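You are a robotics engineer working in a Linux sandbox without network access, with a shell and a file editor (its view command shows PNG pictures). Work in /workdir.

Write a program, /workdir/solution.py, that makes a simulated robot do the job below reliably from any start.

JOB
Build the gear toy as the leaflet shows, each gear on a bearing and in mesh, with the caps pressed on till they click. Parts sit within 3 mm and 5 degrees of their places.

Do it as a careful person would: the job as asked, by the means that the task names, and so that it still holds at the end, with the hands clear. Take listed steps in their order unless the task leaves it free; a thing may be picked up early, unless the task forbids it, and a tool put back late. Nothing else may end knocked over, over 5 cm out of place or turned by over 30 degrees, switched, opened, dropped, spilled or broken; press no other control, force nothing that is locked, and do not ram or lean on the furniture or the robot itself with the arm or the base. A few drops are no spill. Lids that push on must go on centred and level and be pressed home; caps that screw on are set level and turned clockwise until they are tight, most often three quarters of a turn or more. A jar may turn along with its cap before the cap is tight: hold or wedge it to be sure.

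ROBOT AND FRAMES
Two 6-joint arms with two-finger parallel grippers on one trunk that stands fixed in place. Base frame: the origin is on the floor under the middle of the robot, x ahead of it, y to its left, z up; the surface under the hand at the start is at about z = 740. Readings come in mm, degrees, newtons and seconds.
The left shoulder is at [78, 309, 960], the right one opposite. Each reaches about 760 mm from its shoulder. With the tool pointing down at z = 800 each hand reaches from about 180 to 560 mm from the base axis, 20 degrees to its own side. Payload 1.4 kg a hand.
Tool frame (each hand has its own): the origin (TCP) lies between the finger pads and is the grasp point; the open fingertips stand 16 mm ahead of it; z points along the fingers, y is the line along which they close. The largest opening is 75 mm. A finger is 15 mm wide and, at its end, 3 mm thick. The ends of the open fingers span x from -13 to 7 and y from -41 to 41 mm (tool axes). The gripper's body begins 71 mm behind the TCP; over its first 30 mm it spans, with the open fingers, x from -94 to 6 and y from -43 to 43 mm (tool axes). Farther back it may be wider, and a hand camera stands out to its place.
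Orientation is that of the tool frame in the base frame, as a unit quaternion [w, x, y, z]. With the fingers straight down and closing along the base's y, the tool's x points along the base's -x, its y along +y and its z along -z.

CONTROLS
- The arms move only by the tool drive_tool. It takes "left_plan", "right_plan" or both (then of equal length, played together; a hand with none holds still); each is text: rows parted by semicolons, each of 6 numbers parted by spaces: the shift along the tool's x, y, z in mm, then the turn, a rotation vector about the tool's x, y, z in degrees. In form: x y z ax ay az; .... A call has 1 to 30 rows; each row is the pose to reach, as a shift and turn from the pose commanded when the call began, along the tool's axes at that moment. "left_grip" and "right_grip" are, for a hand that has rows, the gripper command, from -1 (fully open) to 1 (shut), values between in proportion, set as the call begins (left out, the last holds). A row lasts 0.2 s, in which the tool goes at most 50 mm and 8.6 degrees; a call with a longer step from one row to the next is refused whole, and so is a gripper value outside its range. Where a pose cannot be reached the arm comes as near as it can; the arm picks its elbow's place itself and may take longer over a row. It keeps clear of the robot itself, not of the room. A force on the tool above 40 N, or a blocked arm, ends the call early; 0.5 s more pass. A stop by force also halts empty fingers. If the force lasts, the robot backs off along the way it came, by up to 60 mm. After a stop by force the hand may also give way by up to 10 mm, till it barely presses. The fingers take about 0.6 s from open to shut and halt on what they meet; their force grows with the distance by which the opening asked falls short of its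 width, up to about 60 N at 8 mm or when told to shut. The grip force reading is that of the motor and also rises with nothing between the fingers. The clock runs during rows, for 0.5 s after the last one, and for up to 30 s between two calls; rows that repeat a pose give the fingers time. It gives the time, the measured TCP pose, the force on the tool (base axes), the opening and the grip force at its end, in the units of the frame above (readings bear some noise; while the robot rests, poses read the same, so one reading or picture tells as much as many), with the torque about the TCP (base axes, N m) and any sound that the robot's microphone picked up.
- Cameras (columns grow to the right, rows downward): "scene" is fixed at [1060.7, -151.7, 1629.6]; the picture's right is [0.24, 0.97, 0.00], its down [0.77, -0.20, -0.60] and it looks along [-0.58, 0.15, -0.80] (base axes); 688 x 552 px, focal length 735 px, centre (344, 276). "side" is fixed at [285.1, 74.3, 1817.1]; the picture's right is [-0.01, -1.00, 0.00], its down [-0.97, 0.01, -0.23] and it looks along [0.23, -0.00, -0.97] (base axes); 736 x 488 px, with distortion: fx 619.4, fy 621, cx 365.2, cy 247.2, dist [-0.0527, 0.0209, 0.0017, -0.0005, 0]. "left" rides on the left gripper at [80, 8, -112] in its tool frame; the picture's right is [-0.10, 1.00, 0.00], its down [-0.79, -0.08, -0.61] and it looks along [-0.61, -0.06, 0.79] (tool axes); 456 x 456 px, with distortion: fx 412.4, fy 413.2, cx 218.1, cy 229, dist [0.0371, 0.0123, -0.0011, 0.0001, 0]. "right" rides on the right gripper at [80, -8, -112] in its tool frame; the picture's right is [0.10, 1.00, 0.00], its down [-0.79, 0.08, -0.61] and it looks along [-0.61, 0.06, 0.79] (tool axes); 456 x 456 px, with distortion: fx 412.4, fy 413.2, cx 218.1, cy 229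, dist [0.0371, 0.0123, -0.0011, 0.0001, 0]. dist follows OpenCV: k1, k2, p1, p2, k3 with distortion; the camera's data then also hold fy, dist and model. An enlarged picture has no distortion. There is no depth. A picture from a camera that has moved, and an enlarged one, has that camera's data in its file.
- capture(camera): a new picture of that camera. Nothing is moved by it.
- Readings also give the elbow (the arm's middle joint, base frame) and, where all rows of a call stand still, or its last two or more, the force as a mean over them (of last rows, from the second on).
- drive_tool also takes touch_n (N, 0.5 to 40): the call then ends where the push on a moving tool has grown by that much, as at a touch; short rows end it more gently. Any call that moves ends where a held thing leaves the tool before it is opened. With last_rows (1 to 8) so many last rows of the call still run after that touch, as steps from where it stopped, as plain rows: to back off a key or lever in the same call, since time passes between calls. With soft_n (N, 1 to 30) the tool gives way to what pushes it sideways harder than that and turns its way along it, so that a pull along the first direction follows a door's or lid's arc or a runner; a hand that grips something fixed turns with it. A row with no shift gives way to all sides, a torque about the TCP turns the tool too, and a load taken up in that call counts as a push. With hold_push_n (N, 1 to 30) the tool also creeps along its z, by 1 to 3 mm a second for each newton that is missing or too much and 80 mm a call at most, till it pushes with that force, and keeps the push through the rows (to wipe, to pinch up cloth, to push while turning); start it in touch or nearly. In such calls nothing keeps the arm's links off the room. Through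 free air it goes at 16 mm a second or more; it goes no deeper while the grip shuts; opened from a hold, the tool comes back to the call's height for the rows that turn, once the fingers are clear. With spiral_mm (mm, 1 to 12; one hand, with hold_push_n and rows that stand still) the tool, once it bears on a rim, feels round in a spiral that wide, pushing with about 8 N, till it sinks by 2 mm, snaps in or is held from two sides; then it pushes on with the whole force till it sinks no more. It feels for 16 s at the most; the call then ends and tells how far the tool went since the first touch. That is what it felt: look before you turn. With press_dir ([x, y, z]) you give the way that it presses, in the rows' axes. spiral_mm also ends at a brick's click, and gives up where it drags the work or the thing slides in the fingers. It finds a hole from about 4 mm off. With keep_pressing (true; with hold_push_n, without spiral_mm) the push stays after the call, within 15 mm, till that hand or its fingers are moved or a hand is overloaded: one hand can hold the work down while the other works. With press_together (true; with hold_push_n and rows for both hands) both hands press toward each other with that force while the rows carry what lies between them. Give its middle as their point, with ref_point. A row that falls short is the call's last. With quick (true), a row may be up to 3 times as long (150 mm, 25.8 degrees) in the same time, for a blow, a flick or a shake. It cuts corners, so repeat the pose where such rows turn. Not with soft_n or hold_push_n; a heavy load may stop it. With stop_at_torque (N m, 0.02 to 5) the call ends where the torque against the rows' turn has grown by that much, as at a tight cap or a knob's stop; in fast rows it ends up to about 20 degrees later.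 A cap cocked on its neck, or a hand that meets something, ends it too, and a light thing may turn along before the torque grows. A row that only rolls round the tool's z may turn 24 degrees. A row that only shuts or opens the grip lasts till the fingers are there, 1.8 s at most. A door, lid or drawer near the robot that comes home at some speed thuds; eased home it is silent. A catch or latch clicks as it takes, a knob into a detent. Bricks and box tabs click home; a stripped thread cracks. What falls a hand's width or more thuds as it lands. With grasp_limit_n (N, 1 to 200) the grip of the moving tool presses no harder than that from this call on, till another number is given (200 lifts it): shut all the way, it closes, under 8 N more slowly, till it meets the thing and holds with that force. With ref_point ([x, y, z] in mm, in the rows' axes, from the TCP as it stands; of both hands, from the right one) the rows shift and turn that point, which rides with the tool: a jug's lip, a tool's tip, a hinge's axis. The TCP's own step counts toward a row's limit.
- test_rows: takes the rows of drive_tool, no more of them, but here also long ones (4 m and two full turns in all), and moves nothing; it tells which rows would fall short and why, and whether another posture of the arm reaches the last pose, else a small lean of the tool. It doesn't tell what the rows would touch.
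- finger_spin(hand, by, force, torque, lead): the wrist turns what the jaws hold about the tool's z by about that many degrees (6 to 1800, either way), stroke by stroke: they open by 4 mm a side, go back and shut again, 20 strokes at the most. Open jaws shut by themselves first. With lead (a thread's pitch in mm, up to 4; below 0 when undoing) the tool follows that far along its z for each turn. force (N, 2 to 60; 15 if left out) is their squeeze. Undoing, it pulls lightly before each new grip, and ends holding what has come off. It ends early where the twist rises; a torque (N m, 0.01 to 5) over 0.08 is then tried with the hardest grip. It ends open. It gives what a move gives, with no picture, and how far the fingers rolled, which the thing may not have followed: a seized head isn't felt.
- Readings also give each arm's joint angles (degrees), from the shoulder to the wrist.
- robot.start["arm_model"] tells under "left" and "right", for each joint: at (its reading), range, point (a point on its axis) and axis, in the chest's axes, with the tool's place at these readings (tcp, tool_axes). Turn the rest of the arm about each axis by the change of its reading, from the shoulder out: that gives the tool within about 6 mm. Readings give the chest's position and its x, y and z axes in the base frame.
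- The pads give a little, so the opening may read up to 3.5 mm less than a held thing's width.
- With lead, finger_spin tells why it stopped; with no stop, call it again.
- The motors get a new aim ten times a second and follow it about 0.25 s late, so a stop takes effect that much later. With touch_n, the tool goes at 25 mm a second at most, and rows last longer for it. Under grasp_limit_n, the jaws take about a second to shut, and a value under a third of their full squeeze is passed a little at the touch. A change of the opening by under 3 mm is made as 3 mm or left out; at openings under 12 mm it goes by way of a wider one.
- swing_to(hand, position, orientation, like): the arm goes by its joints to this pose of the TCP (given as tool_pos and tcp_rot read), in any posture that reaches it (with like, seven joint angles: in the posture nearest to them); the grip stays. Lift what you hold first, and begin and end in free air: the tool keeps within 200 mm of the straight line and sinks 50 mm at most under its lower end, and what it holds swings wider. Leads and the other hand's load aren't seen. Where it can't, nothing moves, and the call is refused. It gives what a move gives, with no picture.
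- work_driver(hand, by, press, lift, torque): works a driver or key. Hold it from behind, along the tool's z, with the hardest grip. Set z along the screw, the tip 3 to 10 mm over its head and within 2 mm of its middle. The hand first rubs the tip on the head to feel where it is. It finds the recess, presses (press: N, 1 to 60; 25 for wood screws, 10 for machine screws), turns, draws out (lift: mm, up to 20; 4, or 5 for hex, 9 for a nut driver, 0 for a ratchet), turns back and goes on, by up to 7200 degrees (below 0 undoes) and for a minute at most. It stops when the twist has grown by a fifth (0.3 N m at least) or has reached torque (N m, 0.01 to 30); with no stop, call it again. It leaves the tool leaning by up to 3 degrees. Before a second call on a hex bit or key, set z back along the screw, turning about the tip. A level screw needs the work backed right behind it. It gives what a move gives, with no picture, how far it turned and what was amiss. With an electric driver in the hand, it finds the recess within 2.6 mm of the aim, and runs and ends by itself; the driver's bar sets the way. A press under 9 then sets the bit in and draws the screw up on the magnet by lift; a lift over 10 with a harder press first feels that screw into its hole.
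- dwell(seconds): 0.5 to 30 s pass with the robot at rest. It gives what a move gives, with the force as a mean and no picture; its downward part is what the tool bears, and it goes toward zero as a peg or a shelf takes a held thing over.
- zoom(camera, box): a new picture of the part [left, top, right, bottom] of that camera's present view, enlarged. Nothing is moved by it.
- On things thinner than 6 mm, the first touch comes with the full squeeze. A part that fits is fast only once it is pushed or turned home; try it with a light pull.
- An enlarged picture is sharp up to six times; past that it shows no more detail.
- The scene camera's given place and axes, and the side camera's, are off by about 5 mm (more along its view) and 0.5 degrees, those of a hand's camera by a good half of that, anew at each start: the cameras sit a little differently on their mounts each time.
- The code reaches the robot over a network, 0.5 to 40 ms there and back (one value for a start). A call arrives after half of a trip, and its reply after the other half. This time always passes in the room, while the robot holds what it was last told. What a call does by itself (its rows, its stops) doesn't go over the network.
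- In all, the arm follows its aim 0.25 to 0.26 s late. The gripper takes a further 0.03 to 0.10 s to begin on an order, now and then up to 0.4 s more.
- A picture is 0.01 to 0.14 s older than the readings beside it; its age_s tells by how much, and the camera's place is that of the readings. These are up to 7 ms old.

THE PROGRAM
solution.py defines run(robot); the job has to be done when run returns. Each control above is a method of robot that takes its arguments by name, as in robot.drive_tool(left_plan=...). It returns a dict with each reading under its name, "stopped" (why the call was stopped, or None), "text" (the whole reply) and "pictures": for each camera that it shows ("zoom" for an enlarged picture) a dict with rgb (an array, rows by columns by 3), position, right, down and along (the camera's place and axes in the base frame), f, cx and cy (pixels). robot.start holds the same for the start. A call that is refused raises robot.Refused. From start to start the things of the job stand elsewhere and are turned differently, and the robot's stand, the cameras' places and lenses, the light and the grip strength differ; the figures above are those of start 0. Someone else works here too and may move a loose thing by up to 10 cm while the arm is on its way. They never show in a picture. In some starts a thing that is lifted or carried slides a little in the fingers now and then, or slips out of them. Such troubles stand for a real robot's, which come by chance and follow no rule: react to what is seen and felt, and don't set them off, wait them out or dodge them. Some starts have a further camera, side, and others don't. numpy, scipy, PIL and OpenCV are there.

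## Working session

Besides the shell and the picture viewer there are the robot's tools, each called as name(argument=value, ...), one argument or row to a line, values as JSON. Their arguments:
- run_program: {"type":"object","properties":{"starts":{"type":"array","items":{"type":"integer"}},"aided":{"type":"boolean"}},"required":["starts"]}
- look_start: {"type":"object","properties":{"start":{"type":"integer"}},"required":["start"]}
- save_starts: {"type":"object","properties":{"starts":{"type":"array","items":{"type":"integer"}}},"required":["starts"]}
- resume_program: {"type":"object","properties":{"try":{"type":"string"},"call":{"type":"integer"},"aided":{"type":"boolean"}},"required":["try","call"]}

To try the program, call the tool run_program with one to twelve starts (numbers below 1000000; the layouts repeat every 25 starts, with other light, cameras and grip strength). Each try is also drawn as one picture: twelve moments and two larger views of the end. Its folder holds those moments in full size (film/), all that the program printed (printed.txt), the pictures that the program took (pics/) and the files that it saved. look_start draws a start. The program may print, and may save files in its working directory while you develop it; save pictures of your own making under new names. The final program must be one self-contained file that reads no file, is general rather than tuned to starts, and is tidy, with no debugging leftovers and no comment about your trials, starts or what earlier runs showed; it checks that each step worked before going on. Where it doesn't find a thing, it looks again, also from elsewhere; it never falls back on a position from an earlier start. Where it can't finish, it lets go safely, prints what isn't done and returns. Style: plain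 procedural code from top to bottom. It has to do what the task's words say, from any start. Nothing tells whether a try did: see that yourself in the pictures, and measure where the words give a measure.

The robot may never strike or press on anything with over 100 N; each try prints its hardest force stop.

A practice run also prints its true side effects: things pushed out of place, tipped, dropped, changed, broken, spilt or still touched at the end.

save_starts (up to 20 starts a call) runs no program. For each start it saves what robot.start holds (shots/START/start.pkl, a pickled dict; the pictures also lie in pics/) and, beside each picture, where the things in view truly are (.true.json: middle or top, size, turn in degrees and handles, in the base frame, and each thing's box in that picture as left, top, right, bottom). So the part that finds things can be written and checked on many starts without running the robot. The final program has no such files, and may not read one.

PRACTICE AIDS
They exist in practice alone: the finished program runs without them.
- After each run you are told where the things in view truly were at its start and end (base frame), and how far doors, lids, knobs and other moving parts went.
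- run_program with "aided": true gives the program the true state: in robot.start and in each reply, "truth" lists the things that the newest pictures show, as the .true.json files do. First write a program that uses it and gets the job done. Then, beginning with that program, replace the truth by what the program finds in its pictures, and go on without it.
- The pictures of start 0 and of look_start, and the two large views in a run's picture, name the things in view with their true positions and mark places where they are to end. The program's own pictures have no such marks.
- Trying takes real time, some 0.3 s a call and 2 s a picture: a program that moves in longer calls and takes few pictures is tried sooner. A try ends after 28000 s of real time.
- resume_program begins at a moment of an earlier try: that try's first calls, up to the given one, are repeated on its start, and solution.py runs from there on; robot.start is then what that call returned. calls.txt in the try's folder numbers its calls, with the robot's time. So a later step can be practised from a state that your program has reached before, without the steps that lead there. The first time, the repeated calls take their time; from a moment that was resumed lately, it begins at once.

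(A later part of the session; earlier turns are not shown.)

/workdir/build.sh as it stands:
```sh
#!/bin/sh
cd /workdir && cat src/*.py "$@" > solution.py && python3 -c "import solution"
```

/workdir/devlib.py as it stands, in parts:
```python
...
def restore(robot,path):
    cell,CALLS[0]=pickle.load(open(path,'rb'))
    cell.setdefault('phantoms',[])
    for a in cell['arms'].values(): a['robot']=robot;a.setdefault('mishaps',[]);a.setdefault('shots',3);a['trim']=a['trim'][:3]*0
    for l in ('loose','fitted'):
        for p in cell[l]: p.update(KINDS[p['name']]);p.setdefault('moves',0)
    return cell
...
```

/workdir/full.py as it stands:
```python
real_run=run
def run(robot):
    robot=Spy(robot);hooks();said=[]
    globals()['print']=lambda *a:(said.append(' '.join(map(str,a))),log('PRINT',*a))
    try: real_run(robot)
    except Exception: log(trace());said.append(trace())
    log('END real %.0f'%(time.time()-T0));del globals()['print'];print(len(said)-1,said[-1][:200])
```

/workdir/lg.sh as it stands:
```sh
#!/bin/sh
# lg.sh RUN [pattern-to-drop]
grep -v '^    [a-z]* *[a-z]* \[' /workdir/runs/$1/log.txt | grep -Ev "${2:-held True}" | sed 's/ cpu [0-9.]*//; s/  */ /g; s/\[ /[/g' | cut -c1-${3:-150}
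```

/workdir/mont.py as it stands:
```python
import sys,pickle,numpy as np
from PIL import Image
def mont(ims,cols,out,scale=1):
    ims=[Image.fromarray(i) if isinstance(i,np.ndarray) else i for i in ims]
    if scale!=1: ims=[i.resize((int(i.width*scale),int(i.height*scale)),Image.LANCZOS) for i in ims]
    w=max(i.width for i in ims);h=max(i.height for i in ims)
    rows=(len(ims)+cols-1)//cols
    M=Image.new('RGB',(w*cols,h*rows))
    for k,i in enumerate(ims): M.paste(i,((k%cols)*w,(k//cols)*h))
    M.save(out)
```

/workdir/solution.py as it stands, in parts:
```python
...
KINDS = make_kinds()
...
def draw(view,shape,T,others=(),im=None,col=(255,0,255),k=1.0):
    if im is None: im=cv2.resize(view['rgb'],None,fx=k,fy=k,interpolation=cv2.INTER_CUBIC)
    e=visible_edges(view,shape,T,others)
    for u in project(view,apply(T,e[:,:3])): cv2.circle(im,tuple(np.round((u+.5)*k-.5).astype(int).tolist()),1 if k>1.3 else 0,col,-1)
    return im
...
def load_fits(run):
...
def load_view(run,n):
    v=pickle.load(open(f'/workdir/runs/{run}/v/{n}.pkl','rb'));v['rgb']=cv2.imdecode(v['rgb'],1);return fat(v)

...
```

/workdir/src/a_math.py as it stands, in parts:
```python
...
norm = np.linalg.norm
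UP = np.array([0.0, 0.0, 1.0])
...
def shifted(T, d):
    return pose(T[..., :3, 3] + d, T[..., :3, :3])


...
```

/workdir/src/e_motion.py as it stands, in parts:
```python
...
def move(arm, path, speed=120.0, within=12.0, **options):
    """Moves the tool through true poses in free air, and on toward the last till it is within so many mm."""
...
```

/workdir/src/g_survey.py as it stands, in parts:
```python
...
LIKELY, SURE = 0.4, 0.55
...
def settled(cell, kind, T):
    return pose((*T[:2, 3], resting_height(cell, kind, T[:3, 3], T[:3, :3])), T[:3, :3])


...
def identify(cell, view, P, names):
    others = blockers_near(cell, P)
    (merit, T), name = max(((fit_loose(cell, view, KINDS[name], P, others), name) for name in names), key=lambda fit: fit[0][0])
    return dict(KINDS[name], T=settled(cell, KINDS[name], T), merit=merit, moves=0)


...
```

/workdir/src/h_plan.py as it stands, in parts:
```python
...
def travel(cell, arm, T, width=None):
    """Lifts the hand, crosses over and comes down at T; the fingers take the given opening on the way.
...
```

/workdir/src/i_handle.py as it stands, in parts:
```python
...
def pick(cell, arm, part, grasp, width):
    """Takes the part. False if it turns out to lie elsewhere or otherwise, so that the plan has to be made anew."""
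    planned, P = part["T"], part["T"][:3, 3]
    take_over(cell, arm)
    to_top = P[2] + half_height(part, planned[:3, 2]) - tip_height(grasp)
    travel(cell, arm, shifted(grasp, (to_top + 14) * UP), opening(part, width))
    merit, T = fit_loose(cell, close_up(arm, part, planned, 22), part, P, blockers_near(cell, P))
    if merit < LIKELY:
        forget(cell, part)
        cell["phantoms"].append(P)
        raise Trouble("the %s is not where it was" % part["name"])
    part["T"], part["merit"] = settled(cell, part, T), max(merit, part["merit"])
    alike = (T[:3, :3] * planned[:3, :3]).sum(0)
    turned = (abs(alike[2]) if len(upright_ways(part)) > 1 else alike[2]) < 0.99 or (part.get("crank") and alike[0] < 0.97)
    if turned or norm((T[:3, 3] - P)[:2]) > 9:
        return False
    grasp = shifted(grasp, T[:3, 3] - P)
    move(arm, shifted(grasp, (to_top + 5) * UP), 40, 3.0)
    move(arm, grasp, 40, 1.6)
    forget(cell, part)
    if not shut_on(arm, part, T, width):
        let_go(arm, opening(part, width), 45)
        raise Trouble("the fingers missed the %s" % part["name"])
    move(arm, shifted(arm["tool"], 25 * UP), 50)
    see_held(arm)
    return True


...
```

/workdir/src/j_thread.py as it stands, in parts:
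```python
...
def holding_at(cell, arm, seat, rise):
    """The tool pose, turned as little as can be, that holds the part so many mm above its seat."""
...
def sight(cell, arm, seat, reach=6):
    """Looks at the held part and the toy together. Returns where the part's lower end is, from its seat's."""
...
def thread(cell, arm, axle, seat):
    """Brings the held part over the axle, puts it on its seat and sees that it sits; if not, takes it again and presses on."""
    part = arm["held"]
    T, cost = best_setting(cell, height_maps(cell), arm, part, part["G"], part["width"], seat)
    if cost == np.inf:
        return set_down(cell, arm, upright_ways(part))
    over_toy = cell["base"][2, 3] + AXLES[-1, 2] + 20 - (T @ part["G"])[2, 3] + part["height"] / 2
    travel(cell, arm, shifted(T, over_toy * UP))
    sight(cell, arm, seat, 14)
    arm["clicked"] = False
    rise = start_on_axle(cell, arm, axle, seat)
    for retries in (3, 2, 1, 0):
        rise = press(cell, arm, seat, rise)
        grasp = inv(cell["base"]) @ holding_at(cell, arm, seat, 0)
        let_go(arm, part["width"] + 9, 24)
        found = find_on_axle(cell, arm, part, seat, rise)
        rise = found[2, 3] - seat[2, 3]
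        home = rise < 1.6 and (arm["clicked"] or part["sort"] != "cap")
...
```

run_program(
  starts=[0,8,11,4,2,5],
)

```text
start 0: the program ran to its end; ended at 905 s after 924 calls; force stops 0; side effects: none; picture: runs/036_start0/film.png
truly, at the start (base frame, mm): gear toy base middle [560.0, -14.0, 798.0], turned 91.0 degrees; skate bearing middle [550.0, -160.0, 760.0], turned -90.0 degrees; double gear middle [569.0, 154.0, 762.0], turned 170.0 degrees; axle spacer middle [638.0, 36.0, 754.0], turned -97.0 degrees; skate bearing middle [538.0, -205.0, 760.0], turned -90.0 degrees; double gear middle [417.0, 180.0, 762.0], turned -9.0 degrees; axle spacer middle [679.0, -16.0, 760.0], turned -139.0 degrees; skate bearing middle [550.0, -250.0, 760.0], turned -90.0 degrees; double gear middle [540.0, 240.0, 762.0], turned -16.0 degrees; axle spacer middle [499.0, -339.0, 765.0], turned -53.0 degrees; skate bearing middle [538.0, -295.0, 760.0], turned -90.0 degrees; double gear middle [673.0, 305.0, 762.0], turned -134.0 degrees; axle spacer middle [682.0, -301.0, 771.0], turned 97.0 degrees; skate bearing middle [550.0, -340.0, 760.0], turned -90.0 degrees; crank gear middle [414.0, 289.0, 768.0], turned -106.0 degrees; axle cap middle [418.0, -144.0, 756.0], turned 6.0 degrees
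truly, at the end (base frame, mm): gear toy base middle [458.0, -9.0, 798.0], turned 90.0 degrees; skate bearing middle [469.0, -80.0, 771.0], turned -74.0 degrees; double gear middle [469.0, -80.0, 782.0], turned 140.0 degrees; axle spacer middle [448.0, -44.0, 772.0], turned -158.0 degrees; skate bearing middle [448.0, -44.0, 781.0], turned -149.0 degrees; double gear middle [448.0, -44.0, 792.0], turned -44.0 degrees; axle spacer middle [468.0, -9.0, 778.0], turned -179.0 degrees; skate bearing middle [468.0, -8.0, 792.0], turned -73.0 degrees; double gear middle [468.0, -9.0, 803.0], turned -80.0 degrees; skate bearing middle [447.0, 27.0, 804.0], turned -29.0 degrees; double gear middle [447.0, 27.0, 815.0], turned -173.0 degrees; axle spacer middle [467.0, 62.0, 789.0], turned 137.0 degrees; crank gear middle [468.0, 62.0, 832.0], turned 158.0 degrees; axle cap middle [468.0, -80.0, 802.0], turned -46.0 degrees; axle cap middle [448.0, -44.0, 813.0], turned 139.0 degrees; axle cap middle [467.0, 62.0, 846.0], turned 12.0 degrees
0 The gear toy is built.

start 8: the program ran to its end; ended at 972 s after 991 calls; force stops 0; side effects: none; picture: runs/036_start8/film.png
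truly, at the start (base frame, mm): gear toy base middle [596.0, -8.0, 798.0], turned 113.0 degrees; skate bearing middle [550.0, -160.0, 760.0], turned -90.0 degrees; double gear middle [644.0, 190.0, 762.0], turned -117.0 degrees; axle spacer middle [670.0, -189.0, 754.0], turned -95.0 degrees; skate bearing middle [538.0, -205.0, 760.0], turned -90.0 degrees; double gear middle [446.0, 159.0, 762.0], turned 4.0 degrees; axle spacer middle [614.0, -198.0, 760.0], turned -65.0 degrees; skate bearing middle [550.0, -250.0, 760.0], turned -90.0 degrees; double gear middle [540.0, 240.0, 762.0], turned -16.0 degrees; axle spacer middle [674.0, -271.0, 765.0], turned -130.0 degrees; skate bearing middle [538.0, -295.0, 760.0], turned -90.0 degrees; double gear middle [677.0, 336.0, 762.0], turned 134.0 degrees; axle spacer middle [624.0, -378.0, 762.0], turned -171.0 degrees; skate bearing middle [550.0, -340.0, 760.0], turned -90.0 degrees; crank gear middle [432.0, 378.0, 766.0], turned 102.0 degrees; axle cap middle [308.0, -184.0, 747.0], turned -156.0 degrees
truly, at the end (base frame, mm): gear toy base middle [468.0, 0.0, 798.0], turned 94.0 degrees; skate bearing middle [484.0, -70.0, 771.0], turned -66.0 degrees; double gear middle [484.0, -70.0, 782.0], turned -151.0 degrees; axle spacer middle [461.0, -36.0, 772.0], turned -75.0 degrees; skate bearing middle [461.0, -36.0, 781.0], turned -99.0 degrees; double gear middle [461.0, -36.0, 792.0], turned -37.0 degrees; axle spacer middle [479.0, 1.0, 778.0], turned -33.0 degrees; skate bearing middle [479.0, 1.0, 792.0], turned -51.0 degrees; double gear middle [479.0, 1.0, 803.0], turned -45.0 degrees; axle spacer middle [456.0, 35.0, 783.0], turned -88.0 degrees; skate bearing middle [456.0, 35.0, 803.0], turned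 -49.0 degrees; double gear middle [456.0, 35.0, 814.0], turned 78.0 degrees; axle spacer middle [474.0, 72.0, 789.0], turned -114.0 degrees; crank gear middle [474.0, 72.0, 831.0], turned -16.0 degrees; axle cap middle [461.0, -36.0, 813.0], turned -158.0 degrees; axle cap middle [484.0, -70.0, 802.0], turned -157.0 degrees
1 The gear toy is built.

start 11: the program ran to its end; ended at 841 s after 855 calls; force stops 0; side effects: none; picture: runs/036_start11/film.png
truly, at the start (base frame, mm): gear toy base middle [540.0, -50.0, 798.0], turned -90.0 degrees; skate bearing middle [550.0, -210.0, 760.0], turned -90.0 degrees; double gear middle [664.0, 28.0, 762.0], turned 84.0 degrees; axle spacer middle [689.0, -194.0, 754.0], turned -151.0 degrees; skate bearing middle [538.0, -255.0, 760.0], turned -90.0 degrees; double gear middle [360.0, 168.0, 757.0], turned -55.0 degrees; axle spacer middle [647.0, -76.0, 760.0], turned -57.0 degrees; skate bearing middle [550.0, -300.0, 760.0], turned -90.0 degrees; double gear middle [540.0, 190.0, 762.0], turned -16.0 degrees; axle spacer middle [605.0, -413.0, 765.0], turned 5.0 degrees; skate bearing middle [538.0, -345.0, 760.0], turned -90.0 degrees; double gear middle [660.0, 315.0, 762.0], turned -41.0 degrees; axle spacer middle [627.0, -316.0, 771.0], turned 7.0 degrees; skate bearing middle [550.0, -390.0, 760.0], turned -90.0 degrees; crank gear middle [461.0, 334.0, 765.0], turned -152.0 degrees; axle cap middle [404.0, -251.0, 756.0], turned -121.0 degrees
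truly, at the end (base frame, mm): gear toy base middle [485.0, -11.0, 798.0], turned -96.0 degrees; skate bearing middle [483.0, 61.0, 771.0], turned -97.0 degrees; double gear middle [483.0, 61.0, 782.0], turned 35.0 degrees; axle spacer middle [499.0, 24.0, 772.0], turned -132.0 degrees; skate bearing middle [499.0, 24.0, 781.0], turned -42.0 degrees; double gear middle [499.0, 23.0, 792.0], turned 44.0 degrees; axle spacer middle [475.0, -10.0, 778.0], turned -40.0 degrees; skate bearing middle [475.0, -10.0, 792.0], turned -43.0 degrees; double gear middle [475.0, -10.0, 803.0], turned -80.0 degrees; axle spacer middle [492.0, -47.0, 783.0], turned 49.0 degrees; skate bearing middle [492.0, -47.0, 803.0], turned -49.0 degrees; double gear middle [492.0, -47.0, 814.0], turned -68.0 degrees; axle spacer middle [468.0, -80.0, 789.0], turned 47.0 degrees; skate bearing middle [468.0, -80.0, 814.0], turned -44.0 degrees; crank gear middle [468.0, -80.0, 831.0], turned 135.0 degrees; axle cap middle [499.0, 23.0, 813.0], turned -90.0 degrees
1 The gear toy is built.

start 4: the program ran to its end; ended at 406 s after 279 calls; force stops 0; side effects: none; picture: runs/036_start4/film.png
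truly, at the start (base frame, mm): gear toy base middle [540.0, -50.0, 798.0], turned -90.0 degrees; skate bearing middle [550.0, -210.0, 760.0], turned -90.0 degrees; double gear middle [665.0, -20.0, 762.0], turned 2.0 degrees; axle spacer middle [665.0, -148.0, 754.0], turned -30.0 degrees; skate bearing middle [538.0, -255.0, 760.0], turned -90.0 degrees; double gear middle [349.0, 109.0, 753.0], turned 168.0 degrees; axle spacer middle [701.0, -240.0, 748.0], turned -90.0 degrees; skate bearing middle [550.0, -300.0, 760.0], turned -90.0 degrees; double gear middle [555.0, 257.0, 762.0], turned 77.0 degrees; axle spacer middle [680.0, -311.0, 765.0], turned -15.0 degrees; skate bearing middle [538.0, -345.0, 760.0], turned -90.0 degrees; double gear middle [694.0, 305.0, 761.0], turned -13.0 degrees; axle spacer middle [594.0, -329.0, 771.0], turned 8.0 degrees; skate bearing middle [550.0, -390.0, 760.0], turned -90.0 degrees; crank gear middle [402.0, 227.0, 768.0], turned 6.0 degrees; axle cap middle [336.0, -243.0, 747.0], turned 69.0 degrees
truly, at the end (base frame, mm): gear toy base middle [480.0, -8.0, 798.0], turned -99.0 degrees; skate bearing middle [550.0, -210.0, 760.0], turned -90.0 degrees; double gear middle [665.0, -20.0, 762.0], turned 2.0 degrees; axle spacer middle [496.0, 25.0, 772.0], turned 31.0 degrees; skate bearing middle [538.0, -255.0, 760.0], turned -90.0 degrees; double gear middle [349.0, 109.0, 753.0], turned 168.0 degrees; axle spacer middle [308.0, -23.0, 748.0], turned 0.0 degrees; skate bearing middle [550.0, -300.0, 760.0], turned -90.0 degrees; double gear middle [555.0, 257.0, 762.0], turned 77.0 degrees; axle spacer middle [680.0, -311.0, 765.0], turned -15.0 degrees; skate bearing middle [538.0, -345.0, 760.0], turned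 -90.0 degrees; double gear middle [694.0, 305.0, 761.0], turned -13.0 degrees; axle spacer middle [594.0, -329.0, 771.0], turned 8.0 degrees; skate bearing middle [550.0, -390.0, 760.0], turned -90.0 degrees; crank gear middle [402.0, 227.0, 768.0], turned 6.0 degrees; axle cap middle [336.0, -243.0, 747.0], turned 69.0 degrees
2 Not done: yellow spacer on axle 3, green spacer on axle 4, blue spacer on axle 5, bearing on axle 1, bearing on axle 2, bearing on axle 3, bearing on axle 4, bearing on axle 5, red gear on axle 1, ora

start 2: the program ran to its end; ended at 840 s after 819 calls; force stops 0; side effects: none; picture: runs/036_start2/film.png
truly, at the start (base frame, mm): gear toy base middle [540.0, 0.0, 798.0], turned -90.0 degrees; skate bearing middle [550.0, -160.0, 760.0], turned -90.0 degrees; double gear middle [647.0, 149.0, 762.0], turned 5.0 degrees; axle spacer middle [620.0, -182.0, 754.0], turned 1.0 degrees; skate bearing middle [538.0, -205.0, 760.0], turned -90.0 degrees; double gear middle [492.0, 177.0, 762.0], turned 37.0 degrees; axle spacer middle [642.0, 0.0, 760.0], turned -135.0 degrees; skate bearing middle [550.0, -250.0, 760.0], turned -90.0 degrees; double gear middle [533.0, 287.0, 762.0], turned 74.0 degrees; axle spacer middle [651.0, -242.0, 765.0], turned 99.0 degrees; skate bearing middle [538.0, -295.0, 760.0], turned -90.0 degrees; double gear middle [632.0, 364.0, 762.0], turned -43.0 degrees; axle spacer middle [508.0, -349.0, 771.0], turned 20.0 degrees; skate bearing middle [550.0, -340.0, 760.0], turned -90.0 degrees; crank gear middle [427.0, 381.0, 766.0], turned 63.0 degrees; axle cap middle [475.0, -155.0, 756.0], turned 129.0 degrees
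truly, at the end (base frame, mm): gear toy base middle [471.0, 10.0, 798.0], turned -79.0 degrees; skate bearing middle [447.0, 78.0, 771.0], turned -71.0 degrees; double gear middle [448.0, 77.0, 782.0], turned 6.0 degrees; axle spacer middle [474.0, 46.0, 772.0], turned 25.0 degrees; skate bearing middle [474.0, 47.0, 781.0], turned -29.0 degrees; double gear middle [474.0, 46.0, 792.0], turned 16.0 degrees; axle spacer middle [461.0, 8.0, 778.0], turned -136.0 degrees; skate bearing middle [461.0, 8.0, 792.0], turned -56.0 degrees; double gear middle [461.0, 7.0, 803.0], turned 6.0 degrees; axle spacer middle [487.0, -23.0, 783.0], turned 76.0 degrees; skate bearing middle [488.0, -23.0, 803.0], turned -57.0 degrees; double gear middle [488.0, -24.0, 814.0], turned -115.0 degrees; axle spacer middle [474.0, -62.0, 789.0], turned 16.0 degrees; skate bearing middle [474.0, -62.0, 814.0], turned -56.0 degrees; crank gear middle [474.0, -62.0, 831.0], turned -33.0 degrees; axle cap middle [447.0, 77.0, 802.0], turned 153.0 degrees
1 The gear toy is built.

start 5: the program ran to its end; ended at 860 s after 862 calls; force stops 0; side effects: none; picture: runs/036_start5/film.png
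truly, at the start (base frame, mm): gear toy base middle [605.0, -119.0, 798.0], turned 77.0 degrees; skate bearing middle [550.0, -260.0, 760.0], turned -90.0 degrees; double gear middle [647.0, 65.0, 762.0], turned 75.0 degrees; axle spacer middle [602.0, -273.0, 754.0], turned -73.0 degrees; skate bearing middle [538.0, -305.0, 760.0], turned -90.0 degrees; double gear middle [450.0, 104.0, 762.0], turned 66.0 degrees; axle spacer middle [655.0, -304.0, 760.0], turned -171.0 degrees; skate bearing middle [550.0, -350.0, 760.0], turned -90.0 degrees; double gear middle [516.0, 226.0, 762.0], turned 142.0 degrees; axle spacer middle [586.0, -321.0, 765.0], turned -97.0 degrees; skate bearing middle [538.0, -395.0, 760.0], turned -90.0 degrees; double gear middle [649.0, 182.0, 762.0], turned -49.0 degrees; axle spacer middle [674.0, -336.0, 771.0], turned -79.0 degrees; skate bearing middle [550.0, -440.0, 760.0], turned -90.0 degrees; crank gear middle [400.0, 240.0, 768.0], turned 135.0 degrees; axle cap middle [402.0, -242.0, 756.0], turned 87.0 degrees
truly, at the end (base frame, mm): gear toy base middle [500.0, -61.0, 798.0], turned 77.0 degrees; skate bearing middle [493.0, -132.0, 771.0], turned -87.0 degrees; double gear middle [493.0, -133.0, 782.0], turned 28.0 degrees; axle spacer middle [481.0, -93.0, 772.0], turned -51.0 degrees; skate bearing middle [481.0, -93.0, 781.0], turned -66.0 degrees; double gear middle [481.0, -93.0, 792.0], turned 101.0 degrees; axle spacer middle [510.0, -63.0, 778.0], turned -101.0 degrees; skate bearing middle [510.0, -63.0, 792.0], turned -50.0 degrees; double gear middle [510.0, -63.0, 803.0], turned 63.0 degrees; axle spacer middle [498.0, -24.0, 783.0], turned -58.0 degrees; skate bearing middle [498.0, -24.0, 803.0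], turned -21.0 degrees; double gear middle [498.0, -24.0, 814.0], turned -77.0 degrees; axle spacer middle [526.0, 6.0, 789.0], turned -31.0 degrees; skate bearing middle [526.0, 6.0, 814.0], turned -43.0 degrees; crank gear middle [526.0, 6.0, 831.0], turned 145.0 degrees; axle cap middle [493.0, -132.0, 802.0], turned 103.0 degrees
1 The gear toy is built.
```

```bash
cd /workdir; for s in 0 8 11 4 2 5; do echo == $s; grep -E 'TROUBLE|STOPPED|END|TOY|SLID' runs/036_start$s/log.txt | cut -c1-170; echo sights $(grep -c sight runs/036_start$s/log.txt); done; ./lg.sh 036_start4 | tail -45
```

```text
== 0
[128 145s p54] TOY [449.8  -1.7 748.7] 91.25 sc 0.24 0.99
[128 145s p54] SLID [-104.8    7.8    0. ]
[924 905s p309] END real 1706
sights 83
== 8
[129 150s p56] STOPPED stopped in row 2 (right hand): the held thing left the tool; the commanded pose is now the measured one
[136 158s p57] TOY [521.3   7.8 749.1] 94.88 sc 0.76 1.00
[136 158s p57] SLID [-95.1   9.5   0. ]
[158 190s p59] TOY [466.4  -3.7 749.1] 93.91 sc 0.29 0.00
[158 190s p59] SLID [-51.3  -7.8   0. ]
[617 619s p191] TROUBLE the orange gear is not where it was at advance > pick
[623 626s p192] TOY [468.1  -2.7 749.1] 93.82 sc 0.31 0.00
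[991 972s p299] END real 1583
sights 76
== 11
[124 148s p49] TOY [472.9 -11.3 750.2] -96.02 sc 0.10 0.99
[124 148s p49] SLID [-79.4  53.3   0. ]
[534 541s p173] TROUBLE the orange gear is not where it was at advance > pick
[540 548s p174] TOY [475.2 -13.4 750.2] -96.38 sc 0.23 0.00
[855 841s p282] END real 1685
sights 75
== 4
[128 148s p53] TOY [491.   -8.1 749.5] -99.13 sc 0.19 0.99
[128 148s p53] SLID [-81.8  52.7   0. ]
[198 232s p73] TROUBLE the yellow spacer is not where it was at advance > pick
[204 244s p74] TOY [492.4 -10.3 749.5] -99.31 sc 0.21 0.00
[276 399s p90] TROUBLE the tries are used up at 
[279 406s p90] END real 430
sights 5
== 2
[126 155s p50] TOY [460.1   6.5 750. ] -79.64 sc 0.26 0.98
[126 155s p50] SLID [-81.3  -0.1   0. ]
[161 201s p61] TROUBLE the yellow spacer is not where it was at advance > pick
[167 209s p62] TOY [461.2   7.5 750. ] -79.65 sc 0.70 0.00
[819 840s p274] END real 1553
sights 72
== 5
[128 146s p50] TOY [491.4 -58.5 748.6] 76.57 sc 0.13 0.99
[128 146s p50] SLID [-117.8   65.3    0. ]
[469 454s p158] TROUBLE the base is not where it was at advance > thread > sight > see_toy
[473 459s p159] TOY [491.7 -58.7 748.6] 76.63 sc 0.71 0.62
[862 860s p288] END real 1795
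sights 76
[198 232s p73] PRINT Trying again: the yellow spacer is not where it was
[204 244s p74] TOY [492.4 -10.3 749.5] -99.31 sc 0.21 0.00
[207 246s p76] identify [703. -239.6 758.5] ['yellow spacer'] -> yellow spacer [701.4 -240.3 757.5] lean 89 m 0.75
[207 246s p76] SURVEY missing [] 
[207 246s p76] PLAN yellow spacer [701.4 -240.3 757.5] lean 89 m 0.75 right [694.6 -242.1 767.7] yaw 15 pitch 45 goal (0, 180)
[210 251s p77] look 0.43 from plan [11. -4.3 -14.3] lean 88 
[210 251s p77] picked False yellow spacer [712.4 -244.6 748.7] lean 88 m 0.75 w 36.0 G [0. 0. 0.]
[210 251s p77] PLAN yellow spacer [712.4 -244.6 748.7] lean 88 m 0.75 right [706. -244.6 759.2] yaw 0 pitch 40 goal (90,)
[213 255s p78] look 0.5 from plan [-1.3 0.6 -4.2] lean 90 
[219 261s p79] picked True yellow spacer [711.1 -244. 748.4] lean 90 m 0.75 w 14.4 G [3.1 -0.3 11.6]
[226 276s p80] identify [318.7 -21.2 748. ] ['yellow spacer'] -> yellow spacer [318.5 -18.8 748.6] lean 89 m 0.81
[226 276s p80] PLAN yellow spacer [318.5 -18.8 748.6] lean 89 m 0.81 left [317.5 -11.5 758.4] yaw -82 pitch 48 goal (0, 180)
[231 288s p81] look 0.74 from plan [4.2 -11.3 -3.3] lean 91 
[231 288s p81] picked False yellow spacer [322.7 -30.1 748.5] lean 91 m 0.81 w 35.5 G [0. 0. 0.]
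[231 288s p81] PLAN yellow spacer [322.7 -30.1 748.5] lean 91 m 0.81 right [322.7 -37.8 758.1] yaw 90 pitch 50 goal (0, 180)
[236 300s p82] look 0.78 from plan [-3.6 10.2 0. ] lean 89 
[236 300s p82] picked False yellow spacer [319.1 -19.9 748.5] lean 89 m 0.81 w 35.5 G [0. 0. 0.]
[236 300s p82] PLAN yellow spacer [319.1 -19.9 748.5] lean 89 m 0.81 left [318.1 -12.6 758.4] yaw -82 pitch 48 goal (0, 180)
[241 312s p83] look 0.75 from plan [3.2 -9.9 -3.5] lean 90 
[241 312s p83] picked False yellow spacer [322.3 -29.8 748.4] lean 90 m 0.81 w 35.5 G [0. 0. 0.]
[241 312s p83] PLAN yellow spacer [322.3 -29.8 748.4] lean 90 m 0.81 right [322.3 -37.5 758.1] yaw 90 pitch 50 goal (0, 180)
[246 324s p84] look 0.79 from plan [-3.4 9.8 -0.3] lean 89 
[246 324s p84] picked False yellow spacer [318.9 -20. 748.5] lean 89 m 0.81 w 35.5 G [0. 0. 0.]
[246 324s p84] PLAN yellow spacer [318.9 -20. 748.5] lean 89 m 0.81 left [317.9 -12.7 758.4] yaw -82 pitch 48 goal (0, 180)
[251 337s p85] look 0.76 from plan [2.9 -10.2 -3.3] lean 90 
[251 337s p85] picked False yellow spacer [321.7 -30.2 748.4] lean 90 m 0.81 w 35.5 G [0. 0. 0.]
[251 337s p85] PLAN yellow spacer [321.7 -30.2 748.4] lean 90 m 0.81 right [321.7 -37.8 758.1] yaw 90 pitch 50 goal (0, 180)
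[256 349s p86] look 0.79 from plan [-3.4 10.5 -0.4] lean 89 
[256 349s p86] picked False yellow spacer [318.3 -19.6 748.5] lean 89 m 0.81 w 35.5 G [0. 0. 0.]
[256 349s p86] PLAN yellow spacer [318.3 -19.6 748.5] lean 89 m 0.81 left [317.3 -12.3 758.4] yaw -82 pitch 48 goal (0, 180)
[261 362s p87] look 0.73 from plan [3.9 -10.5 -3.2] lean 90 
[261 362s p87] picked False yellow spacer [322.2 -30.1 748.4] lean 90 m 0.81 w 35.5 G [0. 0. 0.]
[261 362s p87] PLAN yellow spacer [322.2 -30.1 748.4] lean 90 m 0.81 right [322.2 -37.8 758.1] yaw 90 pitch 50 goal (0, 180)
[266 374s p88] look 0.79 from plan [-3.2 10.4 -0.5] lean 89 
[266 374s p88] picked False yellow spacer [319. -19.7 748.5] lean 89 m 0.81 w 35.5 G [0. 0. 0.]
[266 374s p88] PLAN yellow spacer [319. -19.7 748.5] lean 89 m 0.81 left [318. -12.4 758.4] yaw -82 pitch 48 goal (0, 180)
[271 387s p89] look 0.74 from plan [2. -11.3 -3.3] lean 90 
[271 387s p89] picked False yellow spacer [321. -31. 748.4] lean 90 m 0.81 w 35.5 G [0. 0. 0.]
[271 387s p89] PLAN yellow spacer [321. -31. 748.4] lean 90 m 0.81 right [321. -38.7 758.1] yaw 90 pitch 50 goal (0, 180)
[276 399s p90] look 0.78 from plan [-1.9 11. -0.5] lean 89 
[276 399s p90] picked False yellow spacer [319.1 -20. 748.5] lean 89 m 0.81 w 35.5 G [0. 0. 0.]
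[276 399s p90] TROUBLE the tries are used up at 
[276 399s p90] PRINT Stopped: the tries are used up
[279 406s p90] PRINT Not done: yellow spacer on axle 3, green spacer on axle 4, blue spacer on axle 5, bearing on axle 1, bearing on axle 2, bearing o
[279 406s p90] END real 430
```

View /workdir/runs/036_start4/film.png

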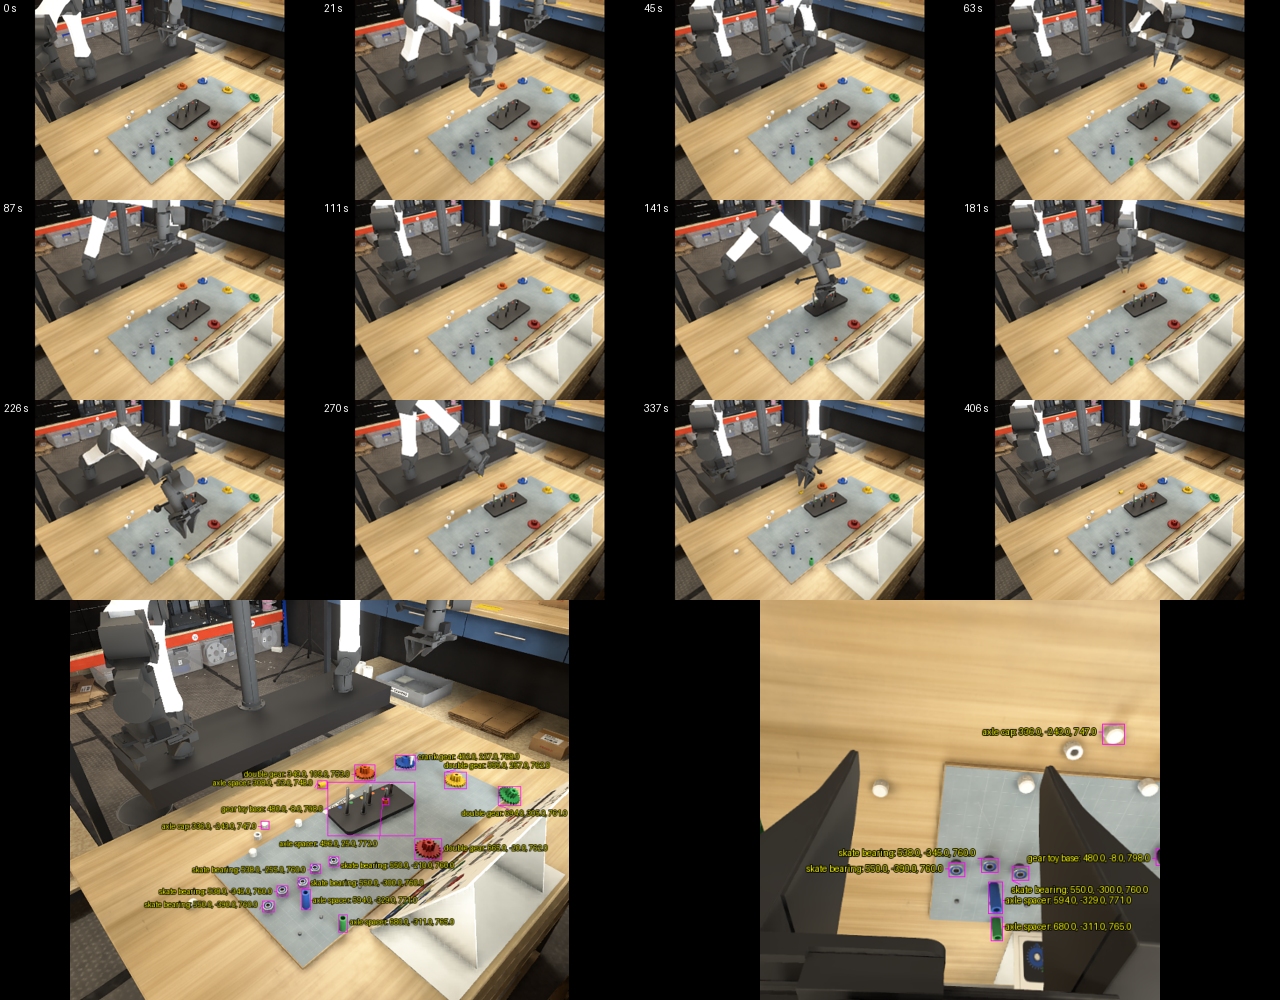

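```bash
cd /workdir; ./lg.sh 036_start5 | sed -n '/p15[0-9]\]/p;/p16[0-4]\]/p'; for s in 8 11 2; do grep -A9 -B2 TROUBLE runs/036_start$s/log.txt | grep -E 'PLAN|look|identify' | cut -c1-150; done; cat t30.py; python3 - <<'E'
from solution import *
from mont import mont
ims=[]
for run,n in (('036_start4',73),('036_start4',77),('036_start4',78),('036_start5',157),('036_start5',158),('036_start5',159)):
    v=load_view(run,n);F=[r for r in load_fits(run) if r['n']==n]
    im=draw(v,KINDS[F[0]['name']]['shape'],F[0]['T']) if F else v['rgb']
    ims.append(cv2.resize(im,(450,450),interpolation=cv2.INTER_AREA))
mont(ims,3,'m1.png')
E
```

```text
[439 420s p150] sight [-0.3 -0.2 40. ] tilt 0 F [-3.5 -2.2 -0.9] G [1.4 -0. 13.5] sc 0.87 0.86
[442 421s p152] sight [0.1 -0.5 34.8] tilt 0 F [1.1 1.7 8.6] G [1.3 -0. 13.7] sc 0.87 0.86
[449 428s p152] press 34.79 -> -1.79 Fz 10 15 15 16 17 26 0 end [-5. -4.4 0. ]
[453 430s p154] SEAT bearing rise 0.05 felt -1.79 spin 0.0 sc 0.84 0.91 base [492.1 -57.1 750.6] 77
[453 430s p154] CHECKPOINT 9 real 779
[453 430s p154] PLAN red gear [637.5 67.7 762. ] lean 1 m 0.66 left [632. 70.9 776.7] yaw -30 pitch 40 goal seat
[458 443s p155] look 0.83 from plan [2.1 1.6 -1.5] lean 1 
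[464 449s p156] picked True red gear [639.6 69.4 762.2] lean 1 m 0.83 w 27.5 G [3.7 0.3 15.3]
[469 454s p158] TROUBLE the base is not where it was at advance > thread > sight > see_toy
[469 454s p158] PRINT Trying again: the base is not where it was
[473 459s p159] TOY [491.7 -58.7 748.6] 76.63 sc 0.71 0.62
[479 468s p160] identify [498.2 360.6 753.1] ['red gear'] -> red gear [497.9 361.1 753.1] lean 1 m 0.84
[479 468s p160] SURVEY missing [] 
[479 468s p160] PLAN red gear [497.9 361.1 753.1] lean 1 m 0.84 left [493.1 363.9 768.3] yaw -30 pitch 35 goal seat
[483 470s p161] look 0.85 from plan [-0.7 -0.9 0.4] lean 1 
[489 476s p162] picked True red gear [497.2 360.2 753.2] lean 1 m 0.85 w 27.2 G [1. 0.3 16.7]
[494 488s p164] sight [2.2 4.3 97.4] tilt 0 F [0.6 -0.7 0.8] G [1.1 0.3 16.6] sc 0.88 0.67
[613 612s p190] PLAN orange gear [445.6 156.1 762.2] lean 0 m 0.91 left [442.7 157.8 777.6] yaw -30 pitch 20 goal seat cpu 0.1
[617 619s p191]   look 0.0 from plan [-4.7  1.1 -6.8] lean 6 
[626 628s p194]  identify [436.5 211.2 758.1] ['orange gear'] -> orange gear [440.  211.6 762.2] lean 0 m 0.91 cpu 0.2
[529 528s p172] PLAN orange gear [350.8 165.  758.7] lean 9 m 0.92 right [346.3 162.3 773.6] yaw 52 pitch 26 goal seat cpu 0.2
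[534 541s p173]   look 0.02 from plan [-11.2  28.3   9.7] lean 13 
[545 556s p176]  identify [287.8 207.3 759.2] ['orange gear'] -> orange gear [293.  208.7 754.2] lean 0 m 0.89 cpu 0.1
[156 189s p60] PLAN yellow spacer [632.4  -0.2 761.1] lean 0 m 0.89 left [626.3   3.4 771.3] yaw -30 pitch 45 goal (0, 180) cpu 0.2
[161 201s p61]   look 0.0 from plan [ 2.4 13.3 -2.8] lean 3 
[171 216s p64]  identify [635.6  60.8 759. ] ['yellow spacer'] -> yellow spacer [632.5  60.  761.1] lean 0 m 0.89 cpu 0.2
from solution import *
import sys
run=sys.argv[1];F=load_fits(run);ims=[]
for n in map(int,sys.argv[2:]):
    r=max((r for r in F if r['n']==n),key=lambda r:r['merit']);v=load_view(run,n);k=KINDS[r['name']];o=blockers_near(r['cell'],r['P'])
    m,T=fit_loose(r['cell'],v,k,r['P'],o);e=visible_edges(v,k['shape'],T)
    print(n,r['name'],'merit %.2f'%m,'score %.2f'%edge_score(v,T,e),'like %.2f'%likeness(v,k,T,()),T[:3,3],'lean %.0f'%lean(T))
    im=cv2.resize(draw(v,k['shape'],T),(400,400));cv2.putText(im,str(n),(4,20),0,.6,(255,0,255),2);ims.append(im)
ims+=[ims[0]*0]*(-len(ims)%4)
cv2.imwrite('m1.png',np.vstack([np.hstack(ims[i:i+4]) for i in range(0,len(ims),4)])[...,::-1])
```

View /workdir/m1.png

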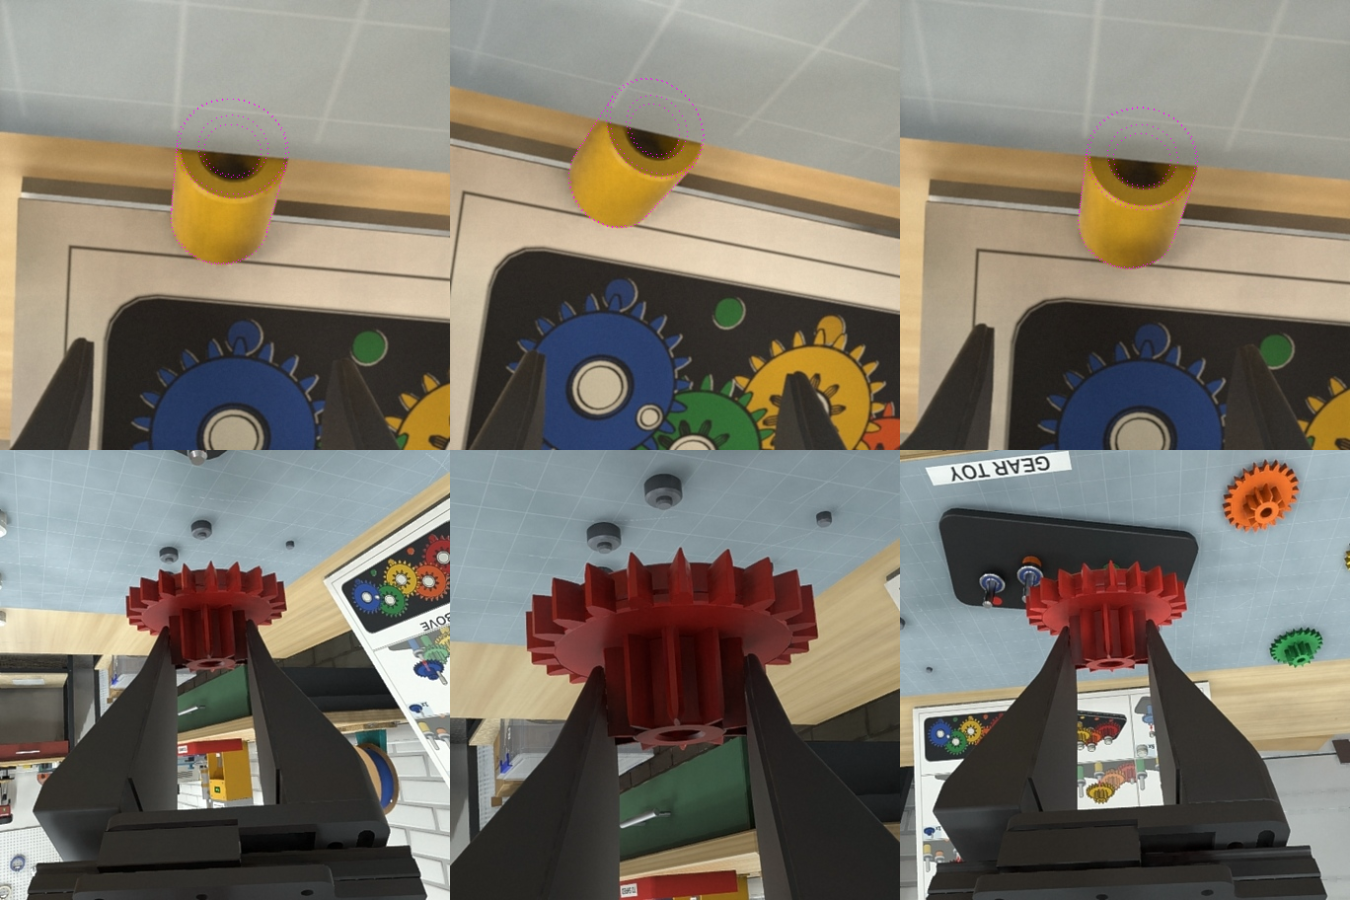

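```bash
cd /workdir; cat > ed.py <<'E'
def sub(f,a,b):
    f='/workdir/'+(f if '.' in f else 'src/'+[n for n in __import__('os').listdir('/workdir/src') if n.startswith(f+'_')][0])
    s=open(f).read();assert s.count(a)==1,(f,a,s.count(a));open(f,'w').write(s.replace(a,b))
E
python3 - <<'E'
from ed import sub
sub('i','''    """Takes the part. False if it turns out to lie elsewhere or otherwise, so that the plan has to be made anew."""''',
'''    """Takes the part. False if it turns out to lie elsewhere or otherwise, so that the plan has to be made anew.

    Looks from different sides never quite agree, so each further look at a part is allowed to differ more."""''')
sub('i','''    if merit < LIKELY:
        forget''','''    if merit < LIKELY - 0.15 * bool(part["colour"]):
        forget''')
sub('i','''    part["T"], part["merit"] = settled(cell, part, T), max(merit, part["merit"])
''','''    part.update(T=settled(cell, part, T), merit=max(merit, part["merit"]), looks=part["looks"] + 1)
''')
sub('i','''alike[2]) < 0.99 or (part.get("crank") and alike[0] < 0.97)
    if turned or norm((T[:3, 3] - P)[:2]) > 9:''','''alike[2]) < 1 - 0.01 * part["looks"]
    if turned or (part.get("crank") and alike[0] < 0.97) or norm((T[:3, 3] - P)[:2]) > 5 + 4 * part["looks"]:''')
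sub('g','merit=merit, moves=0)','merit=merit, moves=0, looks=0)')
sub('j','''    travel(cell, arm, shifted(T, over_toy * UP))
    sight(cell, arm, seat, 14)
''','''    travel(cell, arm, shifted(T, over_toy * UP - T[:3, 2] * (90, 90, 0)))
    sight(cell, arm, seat, 14)
    move(arm, holding_at(cell, arm, seat, over_toy), 80)
''')
sub('devlib.py',"p.setdefault('moves',0)","p.setdefault('moves',0);p.setdefault('looks',0)")
E
./build.sh devlib.py full.py; grep -n "turned" src/i_handle.py; for s in 0 8 11 2 5; do grep -E 'SEAT' runs/036_start$s/log.txt | awk '{printf "%s ", $0 ~ /bearing|cap/ ? $7 : $8}'; echo; grep -E 'SEAT.*gear' runs/036_start$s/log.txt | sed 's/.*spin \([^ ]*\).*/\1/' | tr '\n' ' '; echo; done
```

```text
72:    turned = (abs(alike[2]) if len(upright_ways(part)) > 1 else alike[2]) < 1 - 0.01 * part["looks"]
73:    if turned or (part.get("crank") and alike[0] < 0.97) or norm((T[:3, 3] - P)[:2]) > 5 + 4 * part["looks"]:
0.02 0.3 0.42 -0.11 0.34 -0.12 0.2 0.27 0.22 0.02 -0.1 -0.12 -0.28 0.21 -0.18 0.11 0.1 0.21 -0.26 
0.1 0.1 0.3 0.3 0.0 
-0.13 -0.09 0.33 0.04 0.36 0.21 0.14 0.29 0.19 -0.04 -0.23 -0.07 -0.19 0.06 -0.35 0.08 -0.26 0.26 -0.04 
0.1 0.0 0.3 0.1 0.1 
0.23 -0.15 0.09 0.07 0.21 0.0 0.14 0.23 0.07 -0.05 -0.34 -0.42 -0.25 -0.36 0.43 -0.04 0.03 0.0 0.13 
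0.2 0.2 0.1 -0.2 1.0 
0.01 0.12 -0.1 0.37 0.22 0.06 0.15 0.21 -0.05 -0.17 -0.06 0.11 -0.15 -0.17 0.01 -0.09 0.1 -0.01 0.08 
3.8 0.0 -0.2 0.2 0.2 
0.16 0.09 0.34 -0.13 1.1 0.13 0.13 -0.06 0.05 0.56 -0.2 -0.31 -0.05 -0.03 -0.12 0.11 0.05 0.39 -0.04 
0.2 -0.2 0.4 -0.3 -0.1 
```

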